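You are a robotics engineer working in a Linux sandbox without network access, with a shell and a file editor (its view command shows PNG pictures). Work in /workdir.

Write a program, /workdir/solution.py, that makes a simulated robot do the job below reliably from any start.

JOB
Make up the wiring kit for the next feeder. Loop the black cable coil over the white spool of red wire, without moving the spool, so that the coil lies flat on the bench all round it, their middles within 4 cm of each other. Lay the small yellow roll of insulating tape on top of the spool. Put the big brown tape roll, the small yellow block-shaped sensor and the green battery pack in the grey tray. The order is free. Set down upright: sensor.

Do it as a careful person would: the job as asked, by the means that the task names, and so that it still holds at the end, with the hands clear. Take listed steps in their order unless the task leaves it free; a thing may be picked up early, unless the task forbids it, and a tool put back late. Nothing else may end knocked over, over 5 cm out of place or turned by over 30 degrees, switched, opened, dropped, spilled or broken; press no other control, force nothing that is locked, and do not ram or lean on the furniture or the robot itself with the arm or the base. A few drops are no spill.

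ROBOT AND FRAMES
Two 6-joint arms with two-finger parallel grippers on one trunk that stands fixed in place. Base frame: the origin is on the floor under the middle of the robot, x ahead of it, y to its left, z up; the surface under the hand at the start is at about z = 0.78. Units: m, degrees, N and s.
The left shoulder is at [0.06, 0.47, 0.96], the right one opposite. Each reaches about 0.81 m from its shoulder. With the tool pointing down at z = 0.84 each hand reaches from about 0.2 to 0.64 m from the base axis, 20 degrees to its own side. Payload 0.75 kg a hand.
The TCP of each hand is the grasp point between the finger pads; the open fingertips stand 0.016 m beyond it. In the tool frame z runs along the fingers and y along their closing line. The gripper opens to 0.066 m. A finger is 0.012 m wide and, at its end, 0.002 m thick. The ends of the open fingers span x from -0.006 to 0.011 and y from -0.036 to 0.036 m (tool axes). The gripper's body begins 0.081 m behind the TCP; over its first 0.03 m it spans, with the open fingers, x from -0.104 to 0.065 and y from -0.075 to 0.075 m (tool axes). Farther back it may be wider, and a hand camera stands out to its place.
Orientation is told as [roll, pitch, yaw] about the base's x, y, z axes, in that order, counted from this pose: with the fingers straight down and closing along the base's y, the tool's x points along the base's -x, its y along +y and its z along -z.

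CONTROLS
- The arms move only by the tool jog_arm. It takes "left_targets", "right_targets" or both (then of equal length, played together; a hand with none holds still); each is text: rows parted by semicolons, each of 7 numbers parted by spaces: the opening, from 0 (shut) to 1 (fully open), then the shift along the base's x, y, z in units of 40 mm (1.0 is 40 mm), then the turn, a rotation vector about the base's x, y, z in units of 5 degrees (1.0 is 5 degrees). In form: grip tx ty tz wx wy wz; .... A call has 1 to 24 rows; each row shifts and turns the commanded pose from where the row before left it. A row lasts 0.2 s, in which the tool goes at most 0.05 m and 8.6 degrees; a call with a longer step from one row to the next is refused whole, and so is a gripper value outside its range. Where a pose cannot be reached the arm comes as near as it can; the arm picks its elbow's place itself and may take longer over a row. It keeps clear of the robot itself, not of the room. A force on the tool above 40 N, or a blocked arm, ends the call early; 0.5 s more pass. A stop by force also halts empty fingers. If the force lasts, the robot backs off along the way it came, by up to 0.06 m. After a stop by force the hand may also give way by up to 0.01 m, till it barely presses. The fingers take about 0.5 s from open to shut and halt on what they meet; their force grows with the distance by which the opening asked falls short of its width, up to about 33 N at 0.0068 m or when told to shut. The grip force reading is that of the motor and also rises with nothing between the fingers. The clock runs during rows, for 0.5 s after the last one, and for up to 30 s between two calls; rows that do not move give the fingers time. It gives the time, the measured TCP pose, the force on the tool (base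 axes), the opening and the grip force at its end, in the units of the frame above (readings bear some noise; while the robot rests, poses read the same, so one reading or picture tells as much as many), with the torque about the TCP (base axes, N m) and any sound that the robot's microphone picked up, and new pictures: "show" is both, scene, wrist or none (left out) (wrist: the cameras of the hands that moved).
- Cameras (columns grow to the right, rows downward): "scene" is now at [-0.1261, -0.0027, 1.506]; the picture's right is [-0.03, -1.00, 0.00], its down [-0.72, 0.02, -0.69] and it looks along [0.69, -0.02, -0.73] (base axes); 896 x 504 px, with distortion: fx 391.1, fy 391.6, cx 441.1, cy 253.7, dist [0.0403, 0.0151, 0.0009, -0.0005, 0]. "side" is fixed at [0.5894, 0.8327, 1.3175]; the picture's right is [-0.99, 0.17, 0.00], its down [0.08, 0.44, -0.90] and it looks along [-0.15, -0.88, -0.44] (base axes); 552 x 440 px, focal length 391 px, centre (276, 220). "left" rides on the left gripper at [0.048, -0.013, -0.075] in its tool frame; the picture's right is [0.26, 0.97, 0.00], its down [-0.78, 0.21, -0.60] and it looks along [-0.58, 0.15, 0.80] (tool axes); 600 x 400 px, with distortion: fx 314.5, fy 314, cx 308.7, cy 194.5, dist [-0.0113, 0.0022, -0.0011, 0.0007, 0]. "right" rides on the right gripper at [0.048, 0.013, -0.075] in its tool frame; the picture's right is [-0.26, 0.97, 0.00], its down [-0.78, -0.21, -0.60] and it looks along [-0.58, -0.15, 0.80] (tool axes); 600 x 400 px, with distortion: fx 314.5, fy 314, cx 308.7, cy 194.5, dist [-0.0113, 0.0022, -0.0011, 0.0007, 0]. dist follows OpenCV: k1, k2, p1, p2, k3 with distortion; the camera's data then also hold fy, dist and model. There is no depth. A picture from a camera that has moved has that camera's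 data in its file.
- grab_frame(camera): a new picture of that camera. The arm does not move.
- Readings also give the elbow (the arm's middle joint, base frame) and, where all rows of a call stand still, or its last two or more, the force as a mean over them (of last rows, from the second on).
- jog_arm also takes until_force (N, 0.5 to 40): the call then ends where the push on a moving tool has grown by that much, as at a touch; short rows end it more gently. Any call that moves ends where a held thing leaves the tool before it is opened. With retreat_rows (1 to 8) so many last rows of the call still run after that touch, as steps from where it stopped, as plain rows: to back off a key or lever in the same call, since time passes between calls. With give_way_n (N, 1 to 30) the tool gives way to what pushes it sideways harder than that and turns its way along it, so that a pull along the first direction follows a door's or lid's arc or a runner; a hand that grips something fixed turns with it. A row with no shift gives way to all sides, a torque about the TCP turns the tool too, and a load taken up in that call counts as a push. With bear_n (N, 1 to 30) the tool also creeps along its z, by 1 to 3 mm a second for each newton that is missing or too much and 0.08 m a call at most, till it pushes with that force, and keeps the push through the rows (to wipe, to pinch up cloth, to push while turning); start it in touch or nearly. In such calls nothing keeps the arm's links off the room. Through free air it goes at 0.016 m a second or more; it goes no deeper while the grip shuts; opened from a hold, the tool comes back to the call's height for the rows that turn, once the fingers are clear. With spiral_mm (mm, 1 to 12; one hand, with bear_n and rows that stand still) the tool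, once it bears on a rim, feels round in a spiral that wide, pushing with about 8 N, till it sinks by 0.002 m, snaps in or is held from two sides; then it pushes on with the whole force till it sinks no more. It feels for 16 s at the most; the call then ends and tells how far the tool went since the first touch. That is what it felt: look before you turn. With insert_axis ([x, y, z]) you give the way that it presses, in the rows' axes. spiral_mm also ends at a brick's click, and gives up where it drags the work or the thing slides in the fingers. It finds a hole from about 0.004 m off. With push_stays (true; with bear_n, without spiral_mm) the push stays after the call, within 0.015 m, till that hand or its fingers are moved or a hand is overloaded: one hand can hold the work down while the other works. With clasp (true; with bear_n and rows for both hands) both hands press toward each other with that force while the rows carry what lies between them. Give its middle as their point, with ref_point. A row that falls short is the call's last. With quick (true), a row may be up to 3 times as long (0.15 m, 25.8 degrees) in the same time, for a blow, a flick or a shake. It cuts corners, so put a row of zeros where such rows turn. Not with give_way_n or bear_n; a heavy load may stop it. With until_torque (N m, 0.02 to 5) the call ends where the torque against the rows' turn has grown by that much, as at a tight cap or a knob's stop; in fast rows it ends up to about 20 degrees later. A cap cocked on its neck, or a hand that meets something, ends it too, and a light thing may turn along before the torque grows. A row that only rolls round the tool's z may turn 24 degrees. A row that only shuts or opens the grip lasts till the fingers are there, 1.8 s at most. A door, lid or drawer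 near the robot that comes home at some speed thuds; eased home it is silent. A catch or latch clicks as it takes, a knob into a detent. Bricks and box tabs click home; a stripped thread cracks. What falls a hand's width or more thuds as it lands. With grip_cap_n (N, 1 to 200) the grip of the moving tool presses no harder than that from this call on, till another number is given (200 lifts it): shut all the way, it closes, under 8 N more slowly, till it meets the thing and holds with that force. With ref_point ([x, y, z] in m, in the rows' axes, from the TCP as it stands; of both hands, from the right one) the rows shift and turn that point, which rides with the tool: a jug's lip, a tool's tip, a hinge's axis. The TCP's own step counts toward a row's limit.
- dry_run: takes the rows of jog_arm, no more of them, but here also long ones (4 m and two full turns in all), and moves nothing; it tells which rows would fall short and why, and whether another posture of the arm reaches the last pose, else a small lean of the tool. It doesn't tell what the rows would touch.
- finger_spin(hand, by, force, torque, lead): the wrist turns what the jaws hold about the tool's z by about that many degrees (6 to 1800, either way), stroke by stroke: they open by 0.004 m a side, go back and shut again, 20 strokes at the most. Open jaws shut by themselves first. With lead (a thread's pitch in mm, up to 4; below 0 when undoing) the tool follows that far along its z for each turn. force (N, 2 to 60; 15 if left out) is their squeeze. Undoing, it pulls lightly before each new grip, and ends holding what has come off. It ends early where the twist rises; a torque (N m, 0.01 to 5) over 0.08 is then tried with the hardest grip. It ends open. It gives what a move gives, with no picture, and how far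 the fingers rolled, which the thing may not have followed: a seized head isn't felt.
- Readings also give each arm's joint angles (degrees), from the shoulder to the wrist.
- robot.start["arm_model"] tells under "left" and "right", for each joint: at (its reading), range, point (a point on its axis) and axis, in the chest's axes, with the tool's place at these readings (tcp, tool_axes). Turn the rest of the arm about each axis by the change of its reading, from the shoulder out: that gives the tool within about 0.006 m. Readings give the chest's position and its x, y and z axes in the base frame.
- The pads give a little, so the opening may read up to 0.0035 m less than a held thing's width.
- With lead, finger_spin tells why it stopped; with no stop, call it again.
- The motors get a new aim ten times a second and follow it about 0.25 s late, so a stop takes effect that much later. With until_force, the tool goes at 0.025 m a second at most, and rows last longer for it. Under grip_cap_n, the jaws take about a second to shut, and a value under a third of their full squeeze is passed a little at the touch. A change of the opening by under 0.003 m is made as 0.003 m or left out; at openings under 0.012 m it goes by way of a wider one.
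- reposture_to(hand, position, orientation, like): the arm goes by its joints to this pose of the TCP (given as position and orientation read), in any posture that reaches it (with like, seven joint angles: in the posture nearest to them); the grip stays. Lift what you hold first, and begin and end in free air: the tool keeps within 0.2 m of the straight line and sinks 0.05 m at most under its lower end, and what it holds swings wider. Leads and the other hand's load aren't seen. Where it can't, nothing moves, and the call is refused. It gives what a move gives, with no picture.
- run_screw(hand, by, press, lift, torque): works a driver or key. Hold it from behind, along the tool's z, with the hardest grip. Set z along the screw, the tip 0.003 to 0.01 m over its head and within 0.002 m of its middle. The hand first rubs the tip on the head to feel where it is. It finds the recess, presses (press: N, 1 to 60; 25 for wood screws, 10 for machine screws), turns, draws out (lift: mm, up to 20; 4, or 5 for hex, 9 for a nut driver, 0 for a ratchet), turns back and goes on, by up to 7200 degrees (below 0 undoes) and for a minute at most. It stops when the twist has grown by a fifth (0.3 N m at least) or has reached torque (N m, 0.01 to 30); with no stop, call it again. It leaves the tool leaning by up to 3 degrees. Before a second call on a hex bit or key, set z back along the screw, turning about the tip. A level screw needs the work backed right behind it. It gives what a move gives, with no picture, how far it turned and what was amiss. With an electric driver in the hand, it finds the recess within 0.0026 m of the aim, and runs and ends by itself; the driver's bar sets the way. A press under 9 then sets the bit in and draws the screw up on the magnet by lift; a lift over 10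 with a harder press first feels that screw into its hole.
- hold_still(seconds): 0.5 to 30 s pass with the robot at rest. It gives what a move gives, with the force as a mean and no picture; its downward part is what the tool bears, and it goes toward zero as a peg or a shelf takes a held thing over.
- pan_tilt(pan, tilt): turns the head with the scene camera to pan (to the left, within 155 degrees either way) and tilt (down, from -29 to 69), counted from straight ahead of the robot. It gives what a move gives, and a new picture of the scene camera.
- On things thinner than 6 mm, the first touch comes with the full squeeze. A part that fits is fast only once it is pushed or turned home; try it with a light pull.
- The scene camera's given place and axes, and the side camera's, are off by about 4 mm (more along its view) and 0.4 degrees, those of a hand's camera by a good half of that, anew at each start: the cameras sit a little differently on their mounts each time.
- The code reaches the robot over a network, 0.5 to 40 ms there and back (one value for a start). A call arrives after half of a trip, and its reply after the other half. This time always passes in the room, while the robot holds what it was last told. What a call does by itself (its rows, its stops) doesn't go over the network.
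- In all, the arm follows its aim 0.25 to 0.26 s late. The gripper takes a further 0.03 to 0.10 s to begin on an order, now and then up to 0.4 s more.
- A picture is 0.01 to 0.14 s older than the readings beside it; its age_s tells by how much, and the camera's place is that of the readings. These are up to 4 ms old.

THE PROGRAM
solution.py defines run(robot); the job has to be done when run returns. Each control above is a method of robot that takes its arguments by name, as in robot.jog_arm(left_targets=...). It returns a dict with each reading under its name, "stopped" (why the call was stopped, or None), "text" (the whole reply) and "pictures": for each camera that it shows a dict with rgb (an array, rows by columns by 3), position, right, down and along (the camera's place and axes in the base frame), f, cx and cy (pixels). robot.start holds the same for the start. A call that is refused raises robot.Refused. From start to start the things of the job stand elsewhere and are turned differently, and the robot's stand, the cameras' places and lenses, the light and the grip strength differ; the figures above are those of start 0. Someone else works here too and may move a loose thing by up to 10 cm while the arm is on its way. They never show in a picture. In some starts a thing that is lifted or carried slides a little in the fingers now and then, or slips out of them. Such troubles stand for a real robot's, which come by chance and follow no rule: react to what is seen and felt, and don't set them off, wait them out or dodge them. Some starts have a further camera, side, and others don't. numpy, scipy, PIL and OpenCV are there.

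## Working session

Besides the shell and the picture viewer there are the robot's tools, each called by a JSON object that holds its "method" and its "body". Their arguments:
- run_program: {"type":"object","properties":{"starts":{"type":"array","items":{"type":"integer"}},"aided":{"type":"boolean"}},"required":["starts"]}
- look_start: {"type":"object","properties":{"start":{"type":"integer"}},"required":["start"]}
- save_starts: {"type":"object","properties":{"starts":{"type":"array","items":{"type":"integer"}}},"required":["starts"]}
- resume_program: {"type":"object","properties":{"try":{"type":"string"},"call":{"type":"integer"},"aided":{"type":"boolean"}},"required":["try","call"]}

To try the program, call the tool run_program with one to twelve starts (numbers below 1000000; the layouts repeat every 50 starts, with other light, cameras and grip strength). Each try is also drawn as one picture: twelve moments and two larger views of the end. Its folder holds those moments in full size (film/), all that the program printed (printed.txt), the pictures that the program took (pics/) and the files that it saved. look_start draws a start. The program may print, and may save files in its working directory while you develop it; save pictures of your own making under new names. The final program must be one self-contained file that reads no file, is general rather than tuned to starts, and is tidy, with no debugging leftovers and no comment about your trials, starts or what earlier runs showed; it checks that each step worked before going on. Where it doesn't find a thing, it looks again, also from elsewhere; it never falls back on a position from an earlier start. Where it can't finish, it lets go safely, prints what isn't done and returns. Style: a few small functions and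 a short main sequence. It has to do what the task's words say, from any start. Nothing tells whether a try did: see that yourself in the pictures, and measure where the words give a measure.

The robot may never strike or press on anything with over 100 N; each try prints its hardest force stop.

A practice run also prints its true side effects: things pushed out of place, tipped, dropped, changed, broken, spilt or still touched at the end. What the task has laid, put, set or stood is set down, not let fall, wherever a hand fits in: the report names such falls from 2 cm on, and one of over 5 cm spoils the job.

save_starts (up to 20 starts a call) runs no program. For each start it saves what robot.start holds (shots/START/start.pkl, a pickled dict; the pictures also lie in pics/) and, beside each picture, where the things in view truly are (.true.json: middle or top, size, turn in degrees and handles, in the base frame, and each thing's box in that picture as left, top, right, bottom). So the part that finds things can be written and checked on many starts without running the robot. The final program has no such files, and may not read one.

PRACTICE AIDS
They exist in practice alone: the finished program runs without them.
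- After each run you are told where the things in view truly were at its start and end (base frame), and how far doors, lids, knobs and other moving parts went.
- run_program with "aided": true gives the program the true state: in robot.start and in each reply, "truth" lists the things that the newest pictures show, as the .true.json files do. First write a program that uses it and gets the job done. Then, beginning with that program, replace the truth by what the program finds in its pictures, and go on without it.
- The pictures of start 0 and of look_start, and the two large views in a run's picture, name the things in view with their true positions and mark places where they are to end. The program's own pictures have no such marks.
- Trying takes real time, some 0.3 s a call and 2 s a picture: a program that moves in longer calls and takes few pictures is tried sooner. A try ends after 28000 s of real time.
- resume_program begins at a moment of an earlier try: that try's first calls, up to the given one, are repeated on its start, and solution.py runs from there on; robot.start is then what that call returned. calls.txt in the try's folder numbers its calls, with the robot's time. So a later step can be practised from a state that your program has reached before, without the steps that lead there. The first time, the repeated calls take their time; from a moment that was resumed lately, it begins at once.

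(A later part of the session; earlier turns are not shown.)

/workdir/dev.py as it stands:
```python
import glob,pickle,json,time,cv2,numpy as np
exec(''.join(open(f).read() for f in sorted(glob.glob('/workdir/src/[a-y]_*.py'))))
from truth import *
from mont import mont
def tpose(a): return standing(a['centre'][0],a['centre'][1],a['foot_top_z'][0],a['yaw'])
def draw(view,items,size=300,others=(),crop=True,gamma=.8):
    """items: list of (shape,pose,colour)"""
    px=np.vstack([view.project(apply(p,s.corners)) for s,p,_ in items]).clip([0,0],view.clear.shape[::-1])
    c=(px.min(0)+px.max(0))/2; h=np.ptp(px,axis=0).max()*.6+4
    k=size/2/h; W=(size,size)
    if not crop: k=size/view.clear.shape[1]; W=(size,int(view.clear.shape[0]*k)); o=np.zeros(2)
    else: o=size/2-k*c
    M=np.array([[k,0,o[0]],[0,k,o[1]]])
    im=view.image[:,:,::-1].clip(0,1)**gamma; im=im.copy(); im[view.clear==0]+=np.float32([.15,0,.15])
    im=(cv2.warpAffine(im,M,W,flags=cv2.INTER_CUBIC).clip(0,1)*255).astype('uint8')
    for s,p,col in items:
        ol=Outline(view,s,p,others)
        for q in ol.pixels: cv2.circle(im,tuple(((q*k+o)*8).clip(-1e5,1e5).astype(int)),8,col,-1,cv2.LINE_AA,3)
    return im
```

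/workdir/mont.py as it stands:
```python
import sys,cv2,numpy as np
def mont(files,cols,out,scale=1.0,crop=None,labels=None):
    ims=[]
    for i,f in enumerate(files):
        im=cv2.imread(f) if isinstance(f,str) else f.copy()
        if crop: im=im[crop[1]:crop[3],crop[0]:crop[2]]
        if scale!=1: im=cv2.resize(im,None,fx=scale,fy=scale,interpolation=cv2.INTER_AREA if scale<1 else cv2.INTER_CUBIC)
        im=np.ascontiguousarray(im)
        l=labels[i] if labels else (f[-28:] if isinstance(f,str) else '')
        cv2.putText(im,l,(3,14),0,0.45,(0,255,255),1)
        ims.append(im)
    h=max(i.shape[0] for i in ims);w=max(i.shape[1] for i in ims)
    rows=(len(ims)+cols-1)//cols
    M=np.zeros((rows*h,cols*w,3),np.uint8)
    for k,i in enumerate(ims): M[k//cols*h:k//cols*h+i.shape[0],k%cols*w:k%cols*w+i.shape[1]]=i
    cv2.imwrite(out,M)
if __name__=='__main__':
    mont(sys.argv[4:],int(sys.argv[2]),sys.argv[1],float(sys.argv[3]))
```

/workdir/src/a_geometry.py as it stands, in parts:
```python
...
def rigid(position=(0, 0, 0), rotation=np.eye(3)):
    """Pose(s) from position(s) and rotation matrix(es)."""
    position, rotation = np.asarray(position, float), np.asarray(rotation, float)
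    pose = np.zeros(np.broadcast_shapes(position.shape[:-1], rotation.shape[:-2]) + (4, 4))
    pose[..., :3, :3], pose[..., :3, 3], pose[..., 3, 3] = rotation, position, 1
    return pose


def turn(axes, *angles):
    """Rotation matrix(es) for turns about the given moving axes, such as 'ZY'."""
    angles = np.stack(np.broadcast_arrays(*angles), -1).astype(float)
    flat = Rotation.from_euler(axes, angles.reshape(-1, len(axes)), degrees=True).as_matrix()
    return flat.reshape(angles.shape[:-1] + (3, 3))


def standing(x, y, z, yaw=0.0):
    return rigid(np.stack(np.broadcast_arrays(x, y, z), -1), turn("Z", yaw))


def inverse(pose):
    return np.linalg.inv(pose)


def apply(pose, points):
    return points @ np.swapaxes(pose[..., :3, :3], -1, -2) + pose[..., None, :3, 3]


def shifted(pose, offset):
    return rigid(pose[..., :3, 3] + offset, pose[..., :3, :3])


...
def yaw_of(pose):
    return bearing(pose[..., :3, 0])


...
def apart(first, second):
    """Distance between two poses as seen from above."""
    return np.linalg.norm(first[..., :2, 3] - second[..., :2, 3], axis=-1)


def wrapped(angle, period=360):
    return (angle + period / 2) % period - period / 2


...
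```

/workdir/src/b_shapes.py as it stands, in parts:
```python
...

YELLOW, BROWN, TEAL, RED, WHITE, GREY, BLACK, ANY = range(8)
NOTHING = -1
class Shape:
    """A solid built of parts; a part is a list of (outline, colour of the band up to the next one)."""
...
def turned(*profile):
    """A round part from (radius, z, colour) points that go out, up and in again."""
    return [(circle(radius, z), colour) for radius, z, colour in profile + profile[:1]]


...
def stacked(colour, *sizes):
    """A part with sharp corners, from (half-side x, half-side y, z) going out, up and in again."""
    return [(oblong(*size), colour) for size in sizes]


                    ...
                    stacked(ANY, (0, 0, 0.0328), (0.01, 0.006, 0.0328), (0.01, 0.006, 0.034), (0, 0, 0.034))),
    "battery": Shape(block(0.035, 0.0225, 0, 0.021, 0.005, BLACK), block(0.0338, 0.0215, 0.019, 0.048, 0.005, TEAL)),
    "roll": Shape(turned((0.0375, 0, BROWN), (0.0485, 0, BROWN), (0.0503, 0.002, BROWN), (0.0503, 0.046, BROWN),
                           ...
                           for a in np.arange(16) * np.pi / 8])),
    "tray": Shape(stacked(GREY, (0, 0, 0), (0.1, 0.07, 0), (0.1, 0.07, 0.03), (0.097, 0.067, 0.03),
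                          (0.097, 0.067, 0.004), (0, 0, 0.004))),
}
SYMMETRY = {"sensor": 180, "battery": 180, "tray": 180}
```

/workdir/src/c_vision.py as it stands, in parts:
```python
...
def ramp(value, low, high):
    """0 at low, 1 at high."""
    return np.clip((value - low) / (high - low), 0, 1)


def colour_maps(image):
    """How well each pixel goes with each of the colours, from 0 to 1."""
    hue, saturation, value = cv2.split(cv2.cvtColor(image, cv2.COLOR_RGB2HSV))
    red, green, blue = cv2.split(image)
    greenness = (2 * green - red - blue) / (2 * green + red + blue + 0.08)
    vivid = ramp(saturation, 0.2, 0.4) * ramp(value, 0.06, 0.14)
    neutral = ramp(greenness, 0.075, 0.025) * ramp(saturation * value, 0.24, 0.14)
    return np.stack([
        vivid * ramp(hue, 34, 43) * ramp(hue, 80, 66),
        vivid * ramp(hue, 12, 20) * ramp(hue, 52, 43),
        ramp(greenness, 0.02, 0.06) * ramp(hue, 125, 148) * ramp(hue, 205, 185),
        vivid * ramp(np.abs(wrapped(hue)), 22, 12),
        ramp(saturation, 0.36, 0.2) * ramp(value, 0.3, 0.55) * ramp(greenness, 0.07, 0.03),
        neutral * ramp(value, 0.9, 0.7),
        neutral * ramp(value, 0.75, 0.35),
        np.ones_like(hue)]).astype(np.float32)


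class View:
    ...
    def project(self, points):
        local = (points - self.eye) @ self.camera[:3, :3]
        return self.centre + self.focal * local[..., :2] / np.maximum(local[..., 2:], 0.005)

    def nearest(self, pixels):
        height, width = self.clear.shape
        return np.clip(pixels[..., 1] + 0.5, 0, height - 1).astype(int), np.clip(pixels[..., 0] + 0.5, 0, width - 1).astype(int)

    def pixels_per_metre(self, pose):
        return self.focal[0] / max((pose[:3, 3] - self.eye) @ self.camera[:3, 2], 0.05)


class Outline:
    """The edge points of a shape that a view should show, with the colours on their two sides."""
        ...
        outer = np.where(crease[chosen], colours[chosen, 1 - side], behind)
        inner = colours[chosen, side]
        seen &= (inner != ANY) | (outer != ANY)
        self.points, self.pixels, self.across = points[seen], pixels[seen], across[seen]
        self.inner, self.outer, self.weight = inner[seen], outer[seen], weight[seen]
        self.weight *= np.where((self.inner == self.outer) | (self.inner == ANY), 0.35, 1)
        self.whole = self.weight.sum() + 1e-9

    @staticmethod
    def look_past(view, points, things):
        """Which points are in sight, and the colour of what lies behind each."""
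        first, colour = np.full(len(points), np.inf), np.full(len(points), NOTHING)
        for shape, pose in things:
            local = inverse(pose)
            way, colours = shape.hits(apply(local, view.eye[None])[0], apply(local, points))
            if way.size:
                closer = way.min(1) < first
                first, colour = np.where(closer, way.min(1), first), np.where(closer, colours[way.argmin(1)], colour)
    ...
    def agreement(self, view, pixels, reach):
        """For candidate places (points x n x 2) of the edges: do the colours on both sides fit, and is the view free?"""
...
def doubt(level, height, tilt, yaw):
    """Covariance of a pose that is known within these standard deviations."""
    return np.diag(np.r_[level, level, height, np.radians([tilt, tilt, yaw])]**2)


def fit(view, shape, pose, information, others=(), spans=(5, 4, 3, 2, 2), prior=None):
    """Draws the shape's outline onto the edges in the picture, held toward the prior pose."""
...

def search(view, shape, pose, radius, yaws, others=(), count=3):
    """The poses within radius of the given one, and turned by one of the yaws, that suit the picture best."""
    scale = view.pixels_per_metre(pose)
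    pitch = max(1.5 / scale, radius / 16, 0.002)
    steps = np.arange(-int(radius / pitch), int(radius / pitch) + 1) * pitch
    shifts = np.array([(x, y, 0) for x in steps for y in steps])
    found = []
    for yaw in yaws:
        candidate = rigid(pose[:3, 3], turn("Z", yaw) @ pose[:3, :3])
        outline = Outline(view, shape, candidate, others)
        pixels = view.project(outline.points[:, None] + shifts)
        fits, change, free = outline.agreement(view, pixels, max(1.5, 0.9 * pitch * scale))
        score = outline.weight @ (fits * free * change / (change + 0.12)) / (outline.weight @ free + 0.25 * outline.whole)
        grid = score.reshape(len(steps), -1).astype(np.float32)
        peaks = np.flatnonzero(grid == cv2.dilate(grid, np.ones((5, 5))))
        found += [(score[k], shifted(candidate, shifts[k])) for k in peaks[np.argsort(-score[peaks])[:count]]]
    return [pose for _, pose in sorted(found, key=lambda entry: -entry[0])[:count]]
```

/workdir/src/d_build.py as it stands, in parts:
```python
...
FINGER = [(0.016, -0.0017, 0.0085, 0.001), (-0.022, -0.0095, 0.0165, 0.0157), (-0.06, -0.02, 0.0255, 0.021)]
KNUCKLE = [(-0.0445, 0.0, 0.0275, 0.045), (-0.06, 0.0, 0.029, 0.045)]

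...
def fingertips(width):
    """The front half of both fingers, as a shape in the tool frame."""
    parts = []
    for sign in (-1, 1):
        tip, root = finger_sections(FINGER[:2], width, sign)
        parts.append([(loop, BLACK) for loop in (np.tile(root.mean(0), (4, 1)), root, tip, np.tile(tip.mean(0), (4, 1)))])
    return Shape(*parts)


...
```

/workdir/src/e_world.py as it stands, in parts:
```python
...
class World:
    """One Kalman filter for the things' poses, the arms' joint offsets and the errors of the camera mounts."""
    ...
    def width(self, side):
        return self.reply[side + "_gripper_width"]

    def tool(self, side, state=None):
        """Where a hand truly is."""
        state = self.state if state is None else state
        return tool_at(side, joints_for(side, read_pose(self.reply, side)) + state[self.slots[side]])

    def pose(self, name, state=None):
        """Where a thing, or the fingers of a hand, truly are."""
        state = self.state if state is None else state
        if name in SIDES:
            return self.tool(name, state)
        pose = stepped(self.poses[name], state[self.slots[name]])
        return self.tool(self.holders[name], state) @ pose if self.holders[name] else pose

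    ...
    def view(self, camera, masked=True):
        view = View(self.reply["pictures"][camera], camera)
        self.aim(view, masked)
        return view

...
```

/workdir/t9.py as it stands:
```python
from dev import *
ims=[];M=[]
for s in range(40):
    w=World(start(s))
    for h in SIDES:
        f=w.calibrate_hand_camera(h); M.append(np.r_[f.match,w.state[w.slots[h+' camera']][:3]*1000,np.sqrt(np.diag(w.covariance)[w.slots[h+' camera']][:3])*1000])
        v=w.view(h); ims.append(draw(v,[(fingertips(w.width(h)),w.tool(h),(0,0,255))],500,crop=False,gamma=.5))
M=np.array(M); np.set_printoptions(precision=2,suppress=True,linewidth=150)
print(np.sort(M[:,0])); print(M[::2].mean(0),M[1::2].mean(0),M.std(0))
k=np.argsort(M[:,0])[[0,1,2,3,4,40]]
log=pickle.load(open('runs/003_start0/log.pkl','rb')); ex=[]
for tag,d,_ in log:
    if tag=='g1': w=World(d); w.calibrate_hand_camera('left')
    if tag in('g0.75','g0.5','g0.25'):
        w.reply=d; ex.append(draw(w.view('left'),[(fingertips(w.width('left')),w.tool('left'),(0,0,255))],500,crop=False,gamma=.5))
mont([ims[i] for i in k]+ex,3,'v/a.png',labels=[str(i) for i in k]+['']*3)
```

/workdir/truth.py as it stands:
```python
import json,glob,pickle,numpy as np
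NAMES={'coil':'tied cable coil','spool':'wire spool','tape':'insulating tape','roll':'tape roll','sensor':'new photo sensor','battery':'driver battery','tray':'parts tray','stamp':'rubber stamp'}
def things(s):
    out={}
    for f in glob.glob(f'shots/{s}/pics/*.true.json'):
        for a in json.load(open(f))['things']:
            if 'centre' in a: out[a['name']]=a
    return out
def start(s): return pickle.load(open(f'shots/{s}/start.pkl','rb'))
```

View /workdir/v/a.png

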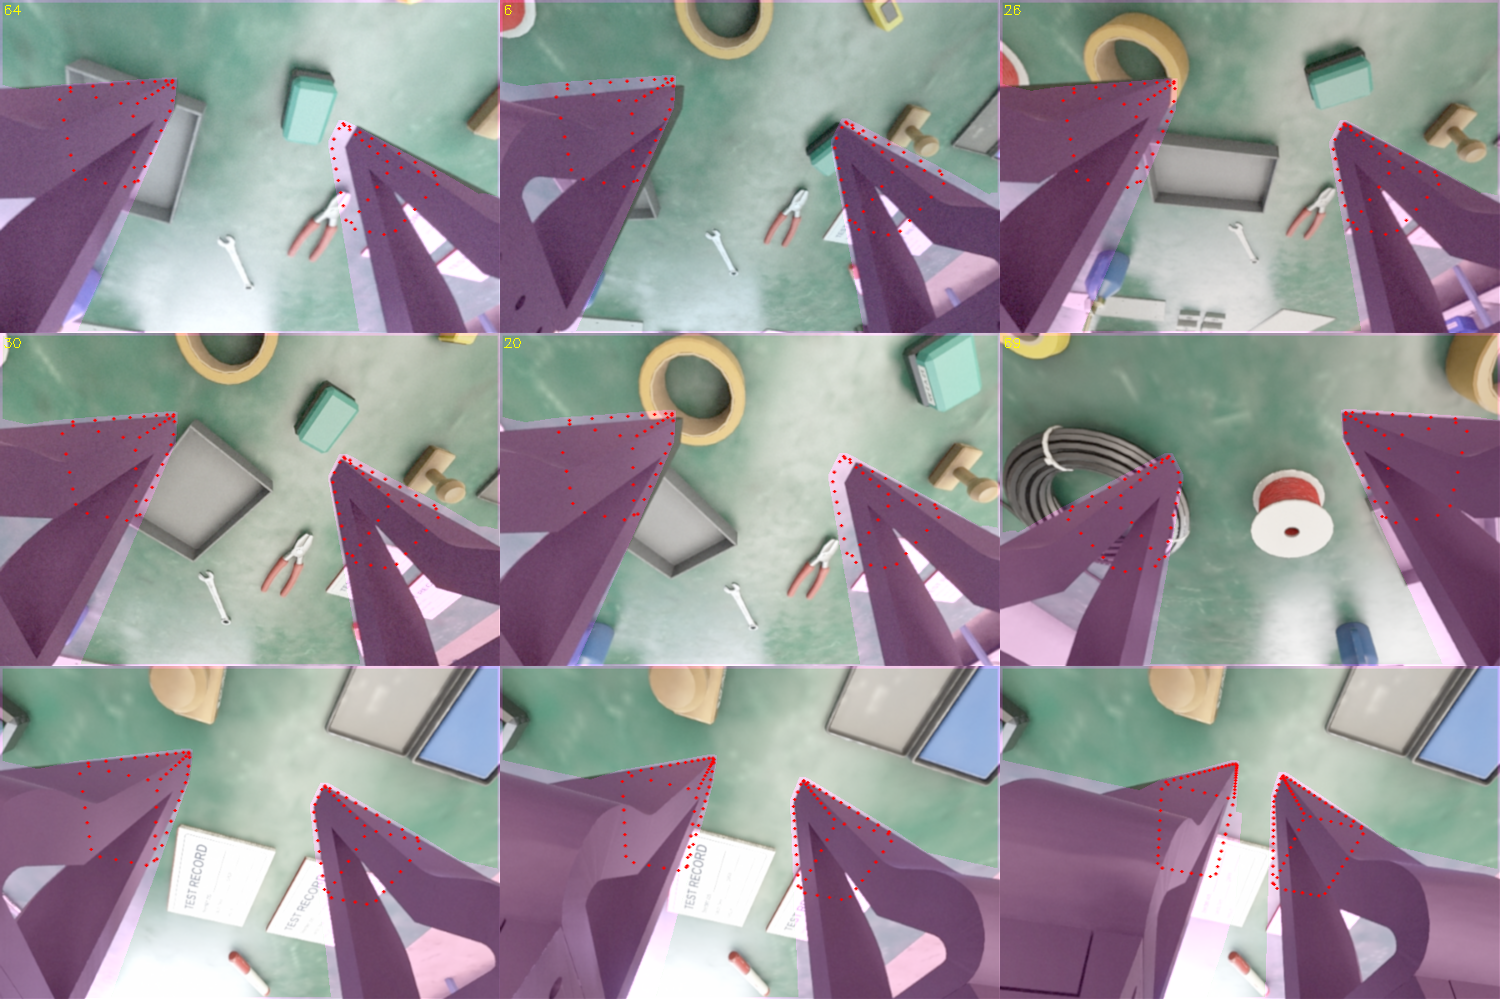

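```bash
cd /workdir; cat > t10.py <<'E'
from dev import *
np.set_printoptions(precision=2,suppress=True,linewidth=150)
I=[];O=[];ims=[]
for s in range(0,40):
    w=World(start(s))
    for h in SIDES:
        v=w.view(h,False); ol=Outline(v,fingertips(w.width(h)),w.tool(h)); z=apply(inverse(w.tool(h)),ol.points)[:,2]
        m=(ol.outer==NOTHING)&(z>-.02)&(z<0)
        i=v.nearest(ol.pixels[m]-ol.across[m]*20); o=v.nearest(ol.pixels[m]+ol.across[m]*25)
        f=lambda k:np.c_[v.image[k].max(-1),(2*v.image[k][:,1]-v.image[k][:,0]-v.image[k][:,2])/(v.image[k]@[1,2,1]+.08),v.colours[BLACK][k]]
        I.append(f(i));O.append(f(o))
        if s in(32,3,13) and h=='left': ims+=[(v.image[:,:,::-1]*255).astype('uint8'),cv2.cvtColor((v.colours[BLACK]*255).astype('uint8'),cv2.COLOR_GRAY2BGR)]
for A in(I,O): print(np.percentile(np.vstack(A),[2,10,25,50,75,90,98],axis=0).T)
mont(ims,2,'v/a.png',.7)
E
python3 t10.py
```

```text
[[ 0.05  0.06  0.08  0.1   0.13  0.14  0.17]
 [-0.01  0.    0.01  0.02  0.03  0.04  0.06]
 [ 0.29  0.61  0.82  1.    1.    1.    1.  ]]
[[ 0.08  0.18  0.31  0.43  0.53  0.63  0.9 ]
 [-0.02 -0.    0.01  0.07  0.14  0.17  0.21]
 [ 0.    0.    0.    0.    0.41  0.96  1.  ]]
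```

View /workdir/v/a.png

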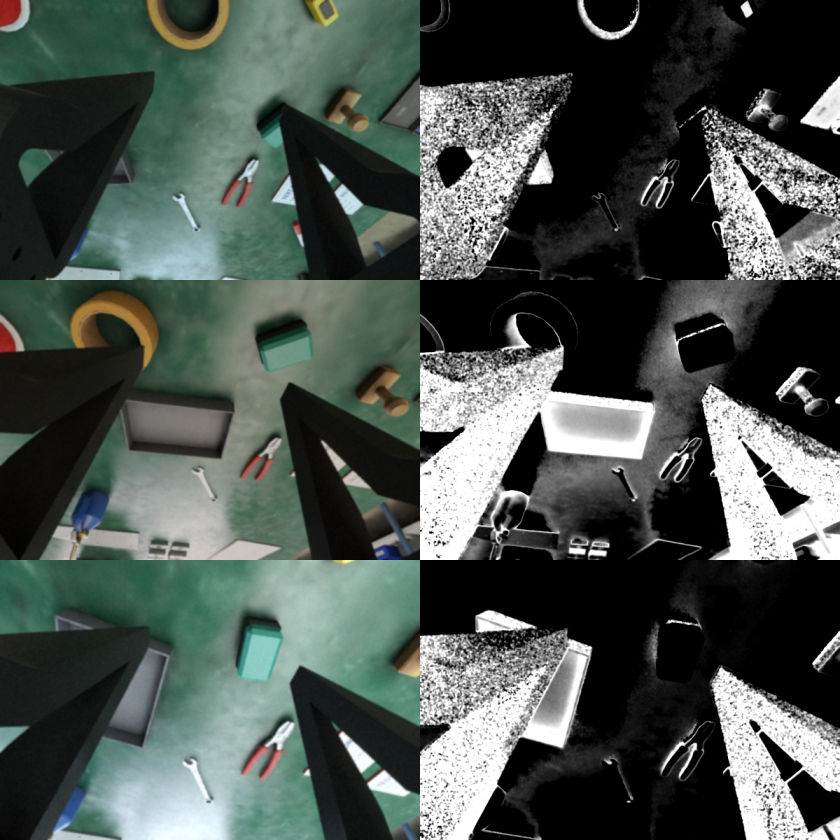

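```bash
cd /workdir; python3 - <<'E'
import re
def sub(f,a,b):
    s=open(f).read(); assert a in s,(f,a); open(f,'w').write(s.replace(a,b))
sub('src/b_shapes.py','GREY, BLACK, ANY = range(8)','GREY, BLACK, DARK, ANY = range(9)')
sub('src/b_shapes.py','0.021, 0.005, BLACK)','0.021, 0.005, DARK)')
sub('src/c_vision.py','''        neutral * ramp(value, 0.75, 0.35),
''','''        neutral * ramp(value, 0.75, 0.35),
        ramp(value, 0.28, 0.16),
''')
sub('src/c_vision.py','(2 * green + red + blue + 0.08)','(2 * green + red + blue + 0.3)')
sub('src/c_vision.py','ramp(greenness, 0.075, 0.025)','ramp(greenness, 0.065, 0.025)')
sub('src/d_build.py','(loop, BLACK)','(loop, DARK)')
sub('src/d_build.py','KNUCKLE = [(-0.0445, 0.0, 0.0275, 0.045), (-0.06, 0.0, 0.029, 0.045)]','KNUCKLE = [(-0.0445, 0.0, 0.027, 0.045), (-0.06, 0.0, 0.029, 0.045)]')
E
cat > ed.py <<'E'
def sub(f,a,b,n=1):
    f='/workdir/src/'+[x for x in __import__('os').listdir('/workdir/src') if x.startswith(f+'_')][0]
    s=open(f).read(); assert s.count(a)>=1,(f,a); assert n==0 or s.count(a)==n,(f,a,s.count(a)); open(f,'w').write(s.replace(a,b))
def between(f,a,b,new):
    f='/workdir/src/'+[x for x in __import__('os').listdir('/workdir/src') if x.startswith(f+'_')][0]
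    s=open(f).read(); i=s.index(a); j=s.index(b,i+1) if b else len(s); open(f,'w').write(s[:i]+new+s[j:])
E
sed -i 's/+ex,3/,3/; s/\[\[0,1,2,3,4,40\]\]/[[0,1,2,3,4,5]]/' t9.py; python3 t9.py
python3 - <<'E'
from dev import *
for s in (0,1,2,3):
    a=things(s)['rubber stamp']; print({k:v for k,v in a.items() if k!='box'})
print(sorted({n for s in range(40) for n in things(s)}))
E
```

```text
[0.23 0.28 0.3  0.31 0.32 0.32 0.32 0.33 0.33 0.33 0.33 0.34 0.34 0.34 0.35 0.35 0.35 0.35 0.36 0.36 0.37 0.37 0.37 0.37 0.38 0.38 0.38 0.38 0.39
 0.39 0.39 0.39 0.4  0.4  0.41 0.41 0.41 0.41 0.42 0.42 0.42 0.42 0.43 0.43 0.43 0.43 0.44 0.44 0.44 0.44 0.44 0.44 0.44 0.44 0.44 0.44 0.44 0.45
 0.45 0.45 0.45 0.45 0.45 0.46 0.46 0.46 0.46 0.46 0.47 0.47 0.47 0.47 0.47 0.48 0.48 0.5  0.5  0.5  0.5  0.5 ]
[ 0.45  0.3  -1.03  2.58  0.65  0.61  0.68] [ 0.36 -0.2  -0.11  1.08  0.65  0.61  0.68] [0.06 1.21 1.32 2.36 0.01 0.01 0.05]
{'name': 'rubber stamp', 'centre': [0.4, 0.45, 0.819], 'size': [0.062, 0.03, 0.078], 'yaw': 180.0, 'tilt': 0, 'foot_top_z': [0.78, 0.858]}
{'name': 'rubber stamp', 'centre': [0.4, 0.4, 0.819], 'size': [0.062, 0.03, 0.078], 'yaw': -180.0, 'tilt': 0, 'foot_top_z': [0.78, 0.858]}
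{'name': 'rubber stamp', 'centre': [0.45, 0.45, 0.819], 'size': [0.062, 0.03, 0.078], 'yaw': 180.0, 'tilt': 0, 'foot_top_z': [0.78, 0.858]}
{'name': 'rubber stamp', 'centre': [0.4, 0.4, 0.819], 'size': [0.062, 0.03, 0.078], 'yaw': 180.0, 'tilt': 0, 'foot_top_z': [0.78, 0.858]}
['driver battery', 'ink pad', 'insulating tape', 'new photo sensor', 'parts tray', 'pliers', 'rubber stamp', 'spanner', 'tape roll', 'test record pad', 'tied cable coil', 'wire spool']
```

View /workdir/v/a.png

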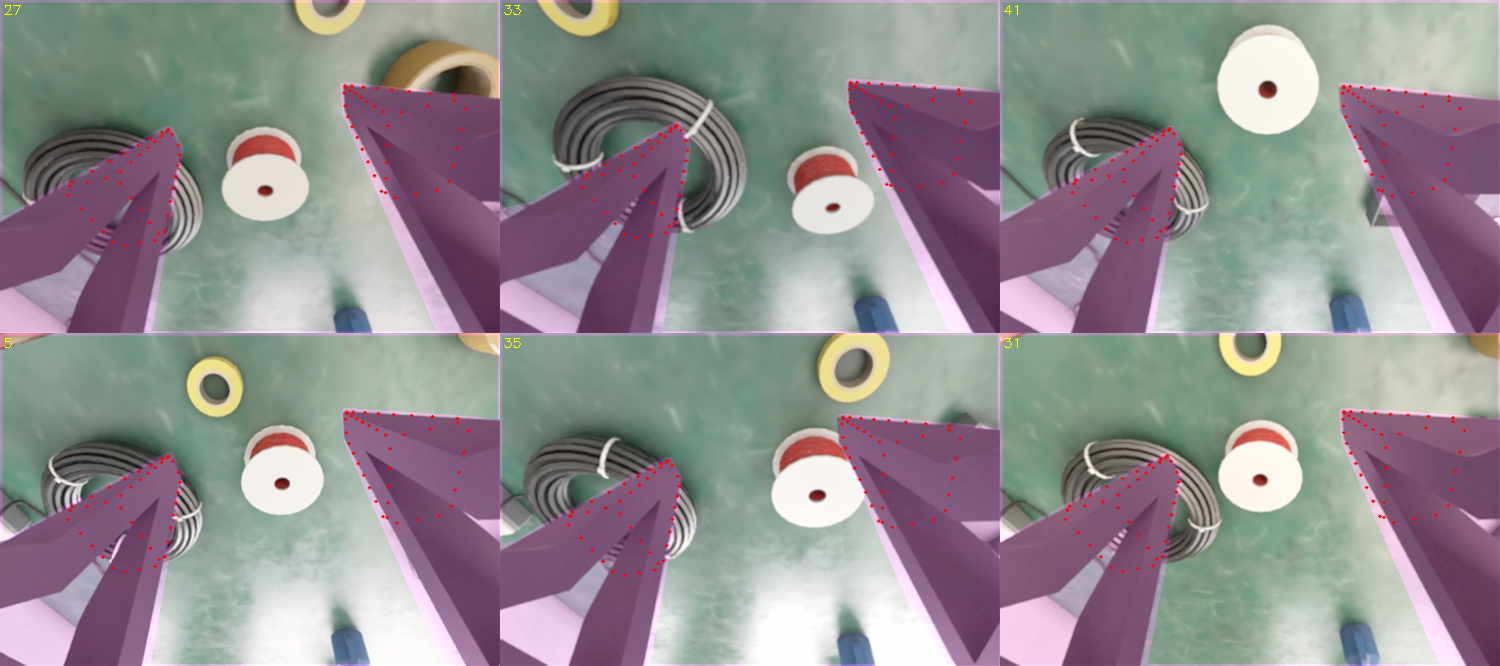

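```bash
cd /workdir; python3 - <<'E'
from ed import *
sub('b','''    "tray": Shape(''','''    "stamp": Shape(stacked(BROWN, (0, 0, 0.005), (0.031, 0.015, 0.005), (0.031, 0.015, 0.022), (0, 0, 0.022)),
                   turned((0, 0.022, BROWN), (0.007, 0.022, BROWN), (0.007, 0.058, BROWN), (0.015, 0.066, BROWN),
                          (0.013, 0.075, BROWN), (0.006, 0.078, BROWN), (0, 0.078, BROWN))),
    "tray": Shape(''')
sub('b','''SYMMETRY = {"sensor": 180, "battery": 180, "tray": 180}
''','''ROUND = ("roll", "tape", "spool", "coil")
# For keeping clear: a rectangle's half-sides, how far inside and outside of it the solid lies, its height, its rounding.
BULKS = {"sensor": (0.02, 0.01, 1, 0, 0.035, 0), "battery": (0.035, 0.0225, 1, 0, 0.048, 0.004),
         "stamp": (0.031, 0.015, 1, 0, 0.078, 0), "tray": (0.1, 0.07, 0.005, 0, 0.03, 0),
         "roll": (0, 0, -0.0375, 0.0503, 0.048, 0), "tape": (0, 0, -0.0168, 0.031, 0.019, 0),
         "spool": (0, 0, 1, 0.05, 0.064, 0), "coil": (0, 0, -0.066, 0.116, 0.05, 0.022)}


def outside_rectangle(points, half_sides):
    beyond = np.abs(points) - half_sides
    return np.linalg.norm(np.maximum(beyond, 0), axis=-1) + np.minimum(beyond.max(-1), 0)


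def distance_to(name, pose, points):
    """Distance of points from a thing; negative inside it."""
    x, y, inside, outside, height, rounding = BULKS[name]
    local = (points - pose[:3, 3]) @ pose[:3, :3]
    section = np.stack([outside_rectangle(local[..., :2], (x, y)) - (outside - inside) / 2, local[..., 2] - height / 2], -1)
    return outside_rectangle(section, np.array([outside + inside, height]) / 2 - rounding) - rounding
''')
E
cat > src/f_find.py <<'E'
# ---------------------------------------------------------------- finding

WORK_AREA = np.array([[0.17, -0.6], [0.77, 0.6]])


def candidates(view, name, pose, radius, others, count):
    """Coarse, then fine search round a pose; the best fits first."""
    shape, yaws = SHAPES[name], [0] if name in ROUND else np.arange(0, 180, 15)
    return search(view, shape, pose, radius, yaws, others, count)
E
cat > t11.py <<'E'
from dev import *
import sys
np.set_printoptions(precision=2,suppress=True,linewidth=150)
exec(open('src/c_vision.py').read().replace("return [pose for _, pose in sorted(","return [(sc,pose) for sc, pose in sorted("))
def one(s):
    w=World(start(s)); v=w.view('scene'); T=things(s); out=[]
    for n in SHAPES:
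        if NAMES[n] not in T: continue
        t=time.time(); tp=tpose(T[NAMES[n]]); sh=SHAPES[n]
        R=.1; found=[]
        for x in np.arange(.27,.7,.2):
            for y in np.arange(-.5,.55,.2):
                found+=search(v,sh,standing(x,y,BENCH),R,[0] if n in ROUND else np.arange(0,180,15 if n=='tray' else 22.5),count=3)
        found.sort(key=lambda e:-e[0]); t1=time.time()-t
        fs=[fit(v,sh,p,inverse(doubt(.02,.004,.5,20)),spans=(5,4,3,2,2)) for _,p in found[:10]]
        ok=[apart(f.pose,tp)<.015 for f in fs]
        g=fit(v,sh,tp,inverse(doubt(.02,.004,.5,20)),spans=(5,4,3,2,2))
        sc=lambda f:f.match*min(1,f.shown/.6)
        out.append((s,n,ok.index(True) if any(ok) else -1,max([sc(f) for f,o in zip(fs,ok) if o],default=0),max([sc(f) for f,o in zip(fs,ok) if not o],default=0),g.match,g.shown,t1,time.time()-t-t1))
    return out
from multiprocessing import Pool
with Pool(2) as P: R=sum(P.map(one,range(0,40,2)),[])
for n in SHAPES:
    L=[r for r in R if r[1]==n and r[6]>.6]; A=np.array([r[2:] for r in L])
    print(n,len(L),'time',A[:,5:].mean(0)); print(' rank',A[:,0].astype(int)); print(' true',A[:,1]); print(' false',A[:,2]); print(' at truth',A[:,3])
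E
export OMP_NUM_THREADS=1 OPENBLAS_NUM_THREADS=1; time python3 t11.py
```

```text
sensor 20 time [7.7  0.12]
 rank [1 3 0 3 3 6 2 6 3 3 0 3 0 3 3 0 0 0 0 3]
 true [0.58 0.55 0.69 0.44 0.47 0.54 0.7  0.51 0.49 0.67 0.64 0.42 0.69 0.53 0.53 0.64 0.64 0.57 0.72 0.54]
 false [0.34 0.4  0.43 0.4  0.35 0.39 0.41 0.44 0.35 0.35 0.35 0.42 0.44 0.32 0.34 0.38 0.36 0.34 0.36 0.4 ]
 at truth [0.58 0.53 0.69 0.44 0.46 0.54 0.7  0.49 0.49 0.67 0.64 0.41 0.69 0.53 0.52 0.63 0.66 0.57 0.72 0.51]
battery 20 time [8.1  0.13]
 rank [0 0 0 0 0 0 0 0 0 0 0 0 0 0 0 0 0 0 0 0]
 true [0.7  0.54 0.52 0.48 0.67 0.67 0.62 0.5  0.53 0.58 0.47 0.64 0.57 0.69 0.45 0.68 0.52 0.59 0.59 0.63]
 false [0.29 0.4  0.33 0.29 0.21 0.3  0.33 0.22 0.31 0.27 0.26 0.45 0.3  0.43 0.26 0.5  0.33 0.36 0.29 0.33]
 at truth [0.69 0.54 0.52 0.47 0.68 0.67 0.62 0.51 0.53 0.58 0.51 0.64 0.57 0.68 0.45 0.68 0.49 0.59 0.58 0.6 ]
roll 20 time [1.24 0.19]
 rank [0 0 0 0 0 0 0 0 0 0 0 0 0 0 0 0 0 0 0 0]
 true [0.77 0.74 0.69 0.69 0.82 0.79 0.77 0.77 0.77 0.82 0.63 0.61 0.75 0.63 0.75 0.72 0.77 0.78 0.72 0.7 ]
 false [0.14 0.18 0.13 0.17 0.16 0.2  0.15 0.28 0.13 0.14 0.13 0.13 0.18 0.11 0.17 0.14 0.14 0.19 0.13 0.16]
 at truth [0.78 0.74 0.69 0.69 0.82 0.8  0.78 0.77 0.78 0.81 0.63 0.62 0.75 0.63 0.75 0.73 0.77 0.78 0.73 0.7 ]
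tape 20 time [0.91 0.15]
 rank [0 0 0 0 0 0 0 0 0 0 0 0 0 0 0 0 0 0 0 0]
 true [0.67 0.68 0.76 0.69 0.68 0.73 0.7  0.69 0.7  0.68 0.63 0.73 0.74 0.68 0.63 0.65 0.69 0.66 0.72 0.79]
 false [0.26 0.28 0.29 0.23 0.23 0.2  0.3  0.28 0.17 0.27 0.29 0.27 0.34 0.26 0.22 0.28 0.3  0.27 0.33 0.26]
 at truth [0.68 0.68 0.75 0.68 0.68 0.73 0.69 0.69 0.7  0.69 0.63 0.72 0.72 0.68 0.62 0.64 0.7  0.66 0.71 0.79]
spool 12 time [1.18 0.24]
 rank [0 0 0 0 0 0 0 0 0 0 0 0]
 true [0.64 0.61 0.65 0.66 0.52 0.58 0.66 0.62 0.63 0.73 0.67 0.67]
 false [0.24 0.28 0.23 0.23 0.24 0.24 0.18 0.26 0.21 0.21 0.23 0.23]
 at truth [0.63 0.61 0.65 0.67 0.51 0.58 0.66 0.62 0.63 0.72 0.67 0.68]
coil 18 time [0.57 0.18]
 rank [ 0  0  0  0  0  0  0  0  0  0  0 -1  0  0  0  0  0  0]
 true [0.69 0.7  0.77 0.76 0.71 0.8  0.67 0.66 0.76 0.71 0.69 0.   0.68 0.62 0.76 0.76 0.67 0.72]
 false [0.28 0.24 0.22 0.22 0.21 0.18 0.18 0.18 0.13 0.29 0.14 0.72 0.19 0.16 0.22 0.2  0.19 0.21]
 at truth [0.68 0.67 0.78 0.79 0.72 0.81 0.65 0.64 0.78 0.72 0.69 0.73 0.68 0.63 0.73 0.74 0.66 0.72]
stamp 17 time [5.97 0.14]
 rank [0 0 0 0 0 0 0 0 0 0 0 0 0 0 0 0 0]
 true [0.76 0.65 0.75 0.84 0.69 0.84 0.82 0.69 0.75 0.69 0.79 0.67 0.79 0.79 0.78 0.8  0.79]
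 false [0.38 0.34 0.4  0.38 0.38 0.41 0.36 0.37 0.36 0.39 0.4  0.35 0.38 0.37 0.38 0.37 0.41]
 at truth [0.73 0.65 0.74 0.84 0.69 0.83 0.82 0.69 0.75 0.68 0.8  0.66 0.79 0.78 0.75 0.78 0.78]
tray 15 time [9.46 0.11]
 rank [0 0 0 0 0 0 0 0 0 0 0 0 0 0 0]
 true [0.69 0.55 0.59 0.56 0.56 0.53 0.47 0.49 0.61 0.55 0.47 0.55 0.54 0.58 0.48]
 false [0.49 0.44 0.49 0.42 0.44 0.46 0.45 0.44 0.56 0.4  0.44 0.45 0.5  0.44 0.42]
 at truth [0.69 0.55 0.59 0.57 0.56 0.53 0.47 0.47 0.6  0.54 0.47 0.54 0.53 0.58 0.48]
real	6m17.212s
user	11m36.657s
sys	0m0.918s
```

```bash
cd /workdir; python3 - <<'E'
from ed import *
sub('c','''    @staticmethod
    def look_past''','''    def thin_out(self, count):
        """Keeps so many points of equal weight."""
        if len(self.points) > count:
            kept = np.searchsorted(np.cumsum(self.weight), (np.arange(count) + 0.5) / count * self.weight.sum())
            self.points, self.across, self.inner, self.outer = (
                values[kept] for values in (self.points, self.across, self.inner, self.outer))
            self.weight = np.full(count, self.whole / count)

    @staticmethod
    def look_past''')
between('c','def search(',None,'''def search(view, shape, pose, radius, yaws, others=(), count=3):
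    """Scores and poses of the best places within radius of the given pose, turned by one of the yaws."""
    scale = view.pixels_per_metre(pose)
    pitch = max(1.5 / scale, radius / 14, 0.002)
    steps = np.arange(-int(radius / pitch), int(radius / pitch) + 1) * pitch
    shifts = np.array([(x, y, 0) for x in steps for y in steps])
    poses = [rigid(pose[:3, 3], turn("Z", yaw) @ pose[:3, :3]) for yaw in yaws]
    scores = np.zeros((len(poses), len(shifts)), np.float32)
    for score, candidate in zip(scores, poses):
        outline = Outline(view, shape, candidate, others)
        outline.thin_out(48)
        pixels = view.project(outline.points[:, None] + shifts)
        fits, change, free = outline.agreement(view, pixels, max(1.5, 0.9 * pitch * scale))
        score += outline.weight @ (fits * free * change / (change + 0.12)) / (outline.weight @ free + 0.25 * outline.whole)
    best = scores.max(0)
    peaks = np.flatnonzero(best == cv2.dilate(best.reshape(len(steps), -1), np.ones((5, 5))).ravel())
    return [(best[k], shifted(poses[scores[:, k].argmax()], shifts[k])) for k in peaks[np.argsort(-best[peaks])[:count]]]


''')
E
cat > t11.py <<'E'
from dev import *
import sys
np.set_printoptions(precision=2,suppress=True,linewidth=150)
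def one(s):
    w=World(start(s)); v=w.view('scene'); T=things(s); out=[]; known={}
    for n in ('spool','coil','roll','tape','tray','stamp','battery','sensor'):
        if NAMES[n] not in T: continue
        t=time.time(); tp=tpose(T[NAMES[n]]); sh=SHAPES[n]
        R=.1; found=[]; st=15 if n=='tray' else 45
        for x in np.arange(.27,.7,.2):
            for y in np.arange(-.5,.55,.2):
                found+=search(v,sh,standing(x,y,BENCH),R,[0] if n in ROUND else np.arange(0,180,st),count=3)
        found.sort(key=lambda e:-e[0]); t1=time.time()-t
        found=[p for _,p in found if all(distance_to(m,q,apply(p,sh.corners)).min()>-.008 for m,q in known.items())][:5]
        oth=[(SHAPES[m],q) for m,q in known.items()]
        found=[search(v,sh,p,.012,[0] if n in ROUND else np.arange(-2,3)*st/3,oth,1)[0][1] for p in found]
        fs=[fit(v,sh,p,inverse(doubt(.02,.004,.5,20)),oth,spans=(4,3,2,2)) for p in found]
        ok=[apart(f.pose,tp)<.025 and (n in ROUND or abs(wrapped(yaw_of(f.pose)-yaw_of(tp),180))<20) for f in fs]
        g=fit(v,sh,tp,inverse(doubt(.02,.004,.5,20)),oth,spans=(5,4,3,2,2)); known[n]=g.pose
        sc=lambda f:f.match*min(1,f.shown/.6)
        bad=max([f for f,o in zip(fs,ok) if not o],key=sc,default=g)
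        out.append((s,n,ok.index(True) if any(ok) else -1,max([sc(f) for f,o in zip(fs,ok) if o],default=0),max([sc(f) for f,o in zip(fs,ok) if not o],default=0),g.match,g.shown,t1,time.time()-t-t1,draw(v,[(sh,bad.pose,(0,0,255))],250)))
    return out
from multiprocessing import Pool
with Pool(2) as P: R=sum(P.map(one,range(1,40,2)),[])
ims=[];lab=[]
for n in SHAPES:
    L=[r for r in R if r[1]==n and r[6]>.6]; A=np.array([r[2:9] for r in L])
    print(n,len(L),'time',A[:,5:].mean(0),' rank',A[:,0].astype(int)); print(' true',A[:,1]); print(' false',A[:,2])
    if n in('tray','sensor','battery'):
        for k in np.argsort(A[:,1]-A[:,2])[:6]: ims.append(L[k][-1]); lab.append(f'{L[k][0]} {A[k,1]:.2f} {A[k,2]:.2f}')
mont(ims,6,'v/a.png',labels=lab)
E
export OMP_NUM_THREADS=1 OPENBLAS_NUM_THREADS=1; time python3 t11.py
```

```text
sensor 20 time [0.6 0.4]  rank [ 4  3  2  0  2  3  3  2  0  0  2  1  2  2  2  3  4 -1  2  2]
 true [0.48 0.51 0.65 0.72 0.48 0.57 0.51 0.64 0.7  0.7  0.59 0.57 0.49 0.6  0.54 0.47 0.46 0.   0.56 0.65]
 false [0.43 0.46 0.46 0.4  0.4  0.43 0.37 0.35 0.41 0.38 0.4  0.41 0.42 0.44 0.42 0.34 0.48 0.43 0.38 0.42]
battery 20 time [0.64 0.46]  rank [ 0  0  0  0 -1  0  0  0  0  0  0  0  0  0  0  0  0  0  0  0]
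 true [0.64 0.63 0.47 0.33 0.   0.71 0.56 0.62 0.66 0.67 0.46 0.59 0.47 0.62 0.66 0.51 0.52 0.51 0.7  0.61]
 false [0.31 0.19 0.29 0.28 0.33 0.29 0.38 0.13 0.34 0.29 0.25 0.33 0.25 0.26 0.24 0.22 0.26 0.24 0.29 0.29]
roll 20 time [0.19 0.23]  rank [0 0 0 0 0 0 0 0 0 0 0 0 0 0 0 0 0 0 0 0]
 true [0.77 0.79 0.74 0.72 0.61 0.76 0.77 0.72 0.66 0.72 0.8  0.78 0.53 0.72 0.64 0.76 0.73 0.78 0.69 0.82]
 false [0.15 0.16 0.13 0.2  0.17 0.14 0.17 0.13 0.19 0.14 0.16 0.14 0.11 0.12 0.2  0.15 0.13 0.13 0.12 0.15]
tape 20 time [0.17 0.2 ]  rank [0 0 0 0 0 0 0 0 0 0 0 0 0 0 0 0 0 0 0 0]
 true [0.68 0.7  0.7  0.73 0.75 0.77 0.64 0.68 0.75 0.68 0.67 0.69 0.67 0.71 0.7  0.59 0.68 0.73 0.7  0.76]
 false [0.16 0.25 0.29 0.31 0.16 0.23 0.19 0.3  0.35 0.34 0.21 0.26 0.23 0.29 0.24 0.21 0.17 0.2  0.24 0.28]
spool 16 time [0.2  0.12]  rank [0 0 0 0 0 0 0 0 0 0 0 0 0 0 0 0]
 true [0.66 0.62 0.67 0.7  0.69 0.6  0.64 0.61 0.59 0.71 0.62 0.64 0.64 0.55 0.61 0.64]
 false [0.17 0.18 0.2  0.17 0.22 0.23 0.2  0.19 0.21 0.2  0.23 0.24 0.25 0.2  0.17 0.24]
coil 19 time [0.2  0.12]  rank [0 0 0 0 0 0 0 0 0 0 0 0 0 0 0 0 0 0 0]
 true [0.69 0.73 0.69 0.61 0.75 0.69 0.77 0.75 0.77 0.74 0.77 0.7  0.71 0.72 0.68 0.8  0.68 0.71 0.74]
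 false [0.16 0.16 0.17 0.21 0.13 0.2  0.13 0.28 0.21 0.21 0.18 0.23 0.22 0.18 0.21 0.15 0.22 0.19 0.23]
stamp 19 time [0.68 0.31]  rank [0 0 0 0 0 0 0 0 0 0 0 0 0 0 0 0 0 0 0]
 true [0.66 0.82 0.76 0.81 0.8  0.68 0.66 0.79 0.75 0.73 0.76 0.83 0.7  0.77 0.74 0.77 0.7  0.69 0.7 ]
 false [0.38 0.37 0.29 0.35 0.25 0.28 0.44 0.36 0.25 0.3  0.36 0.26 0.38 0.3  0.31 0.35 0.36 0.33 0.38]
tray 19 time [1.78 0.3 ]  rank [0 0 0 0 0 0 0 0 0 0 0 0 0 0 0 0 1 0 0]
 true [0.51 0.65 0.45 0.51 0.54 0.64 0.57 0.62 0.58 0.61 0.59 0.52 0.54 0.52 0.59 0.56 0.56 0.51 0.54]
 false [0.36 0.4  0.26 0.45 0.37 0.45 0.34 0.34 0.44 0.42 0.37 0.28 0.4  0.47 0.4  0.34 0.38 0.34 0.3 ]
real	1m13.546s
user	2m14.369s
sys	0m0.484s
```

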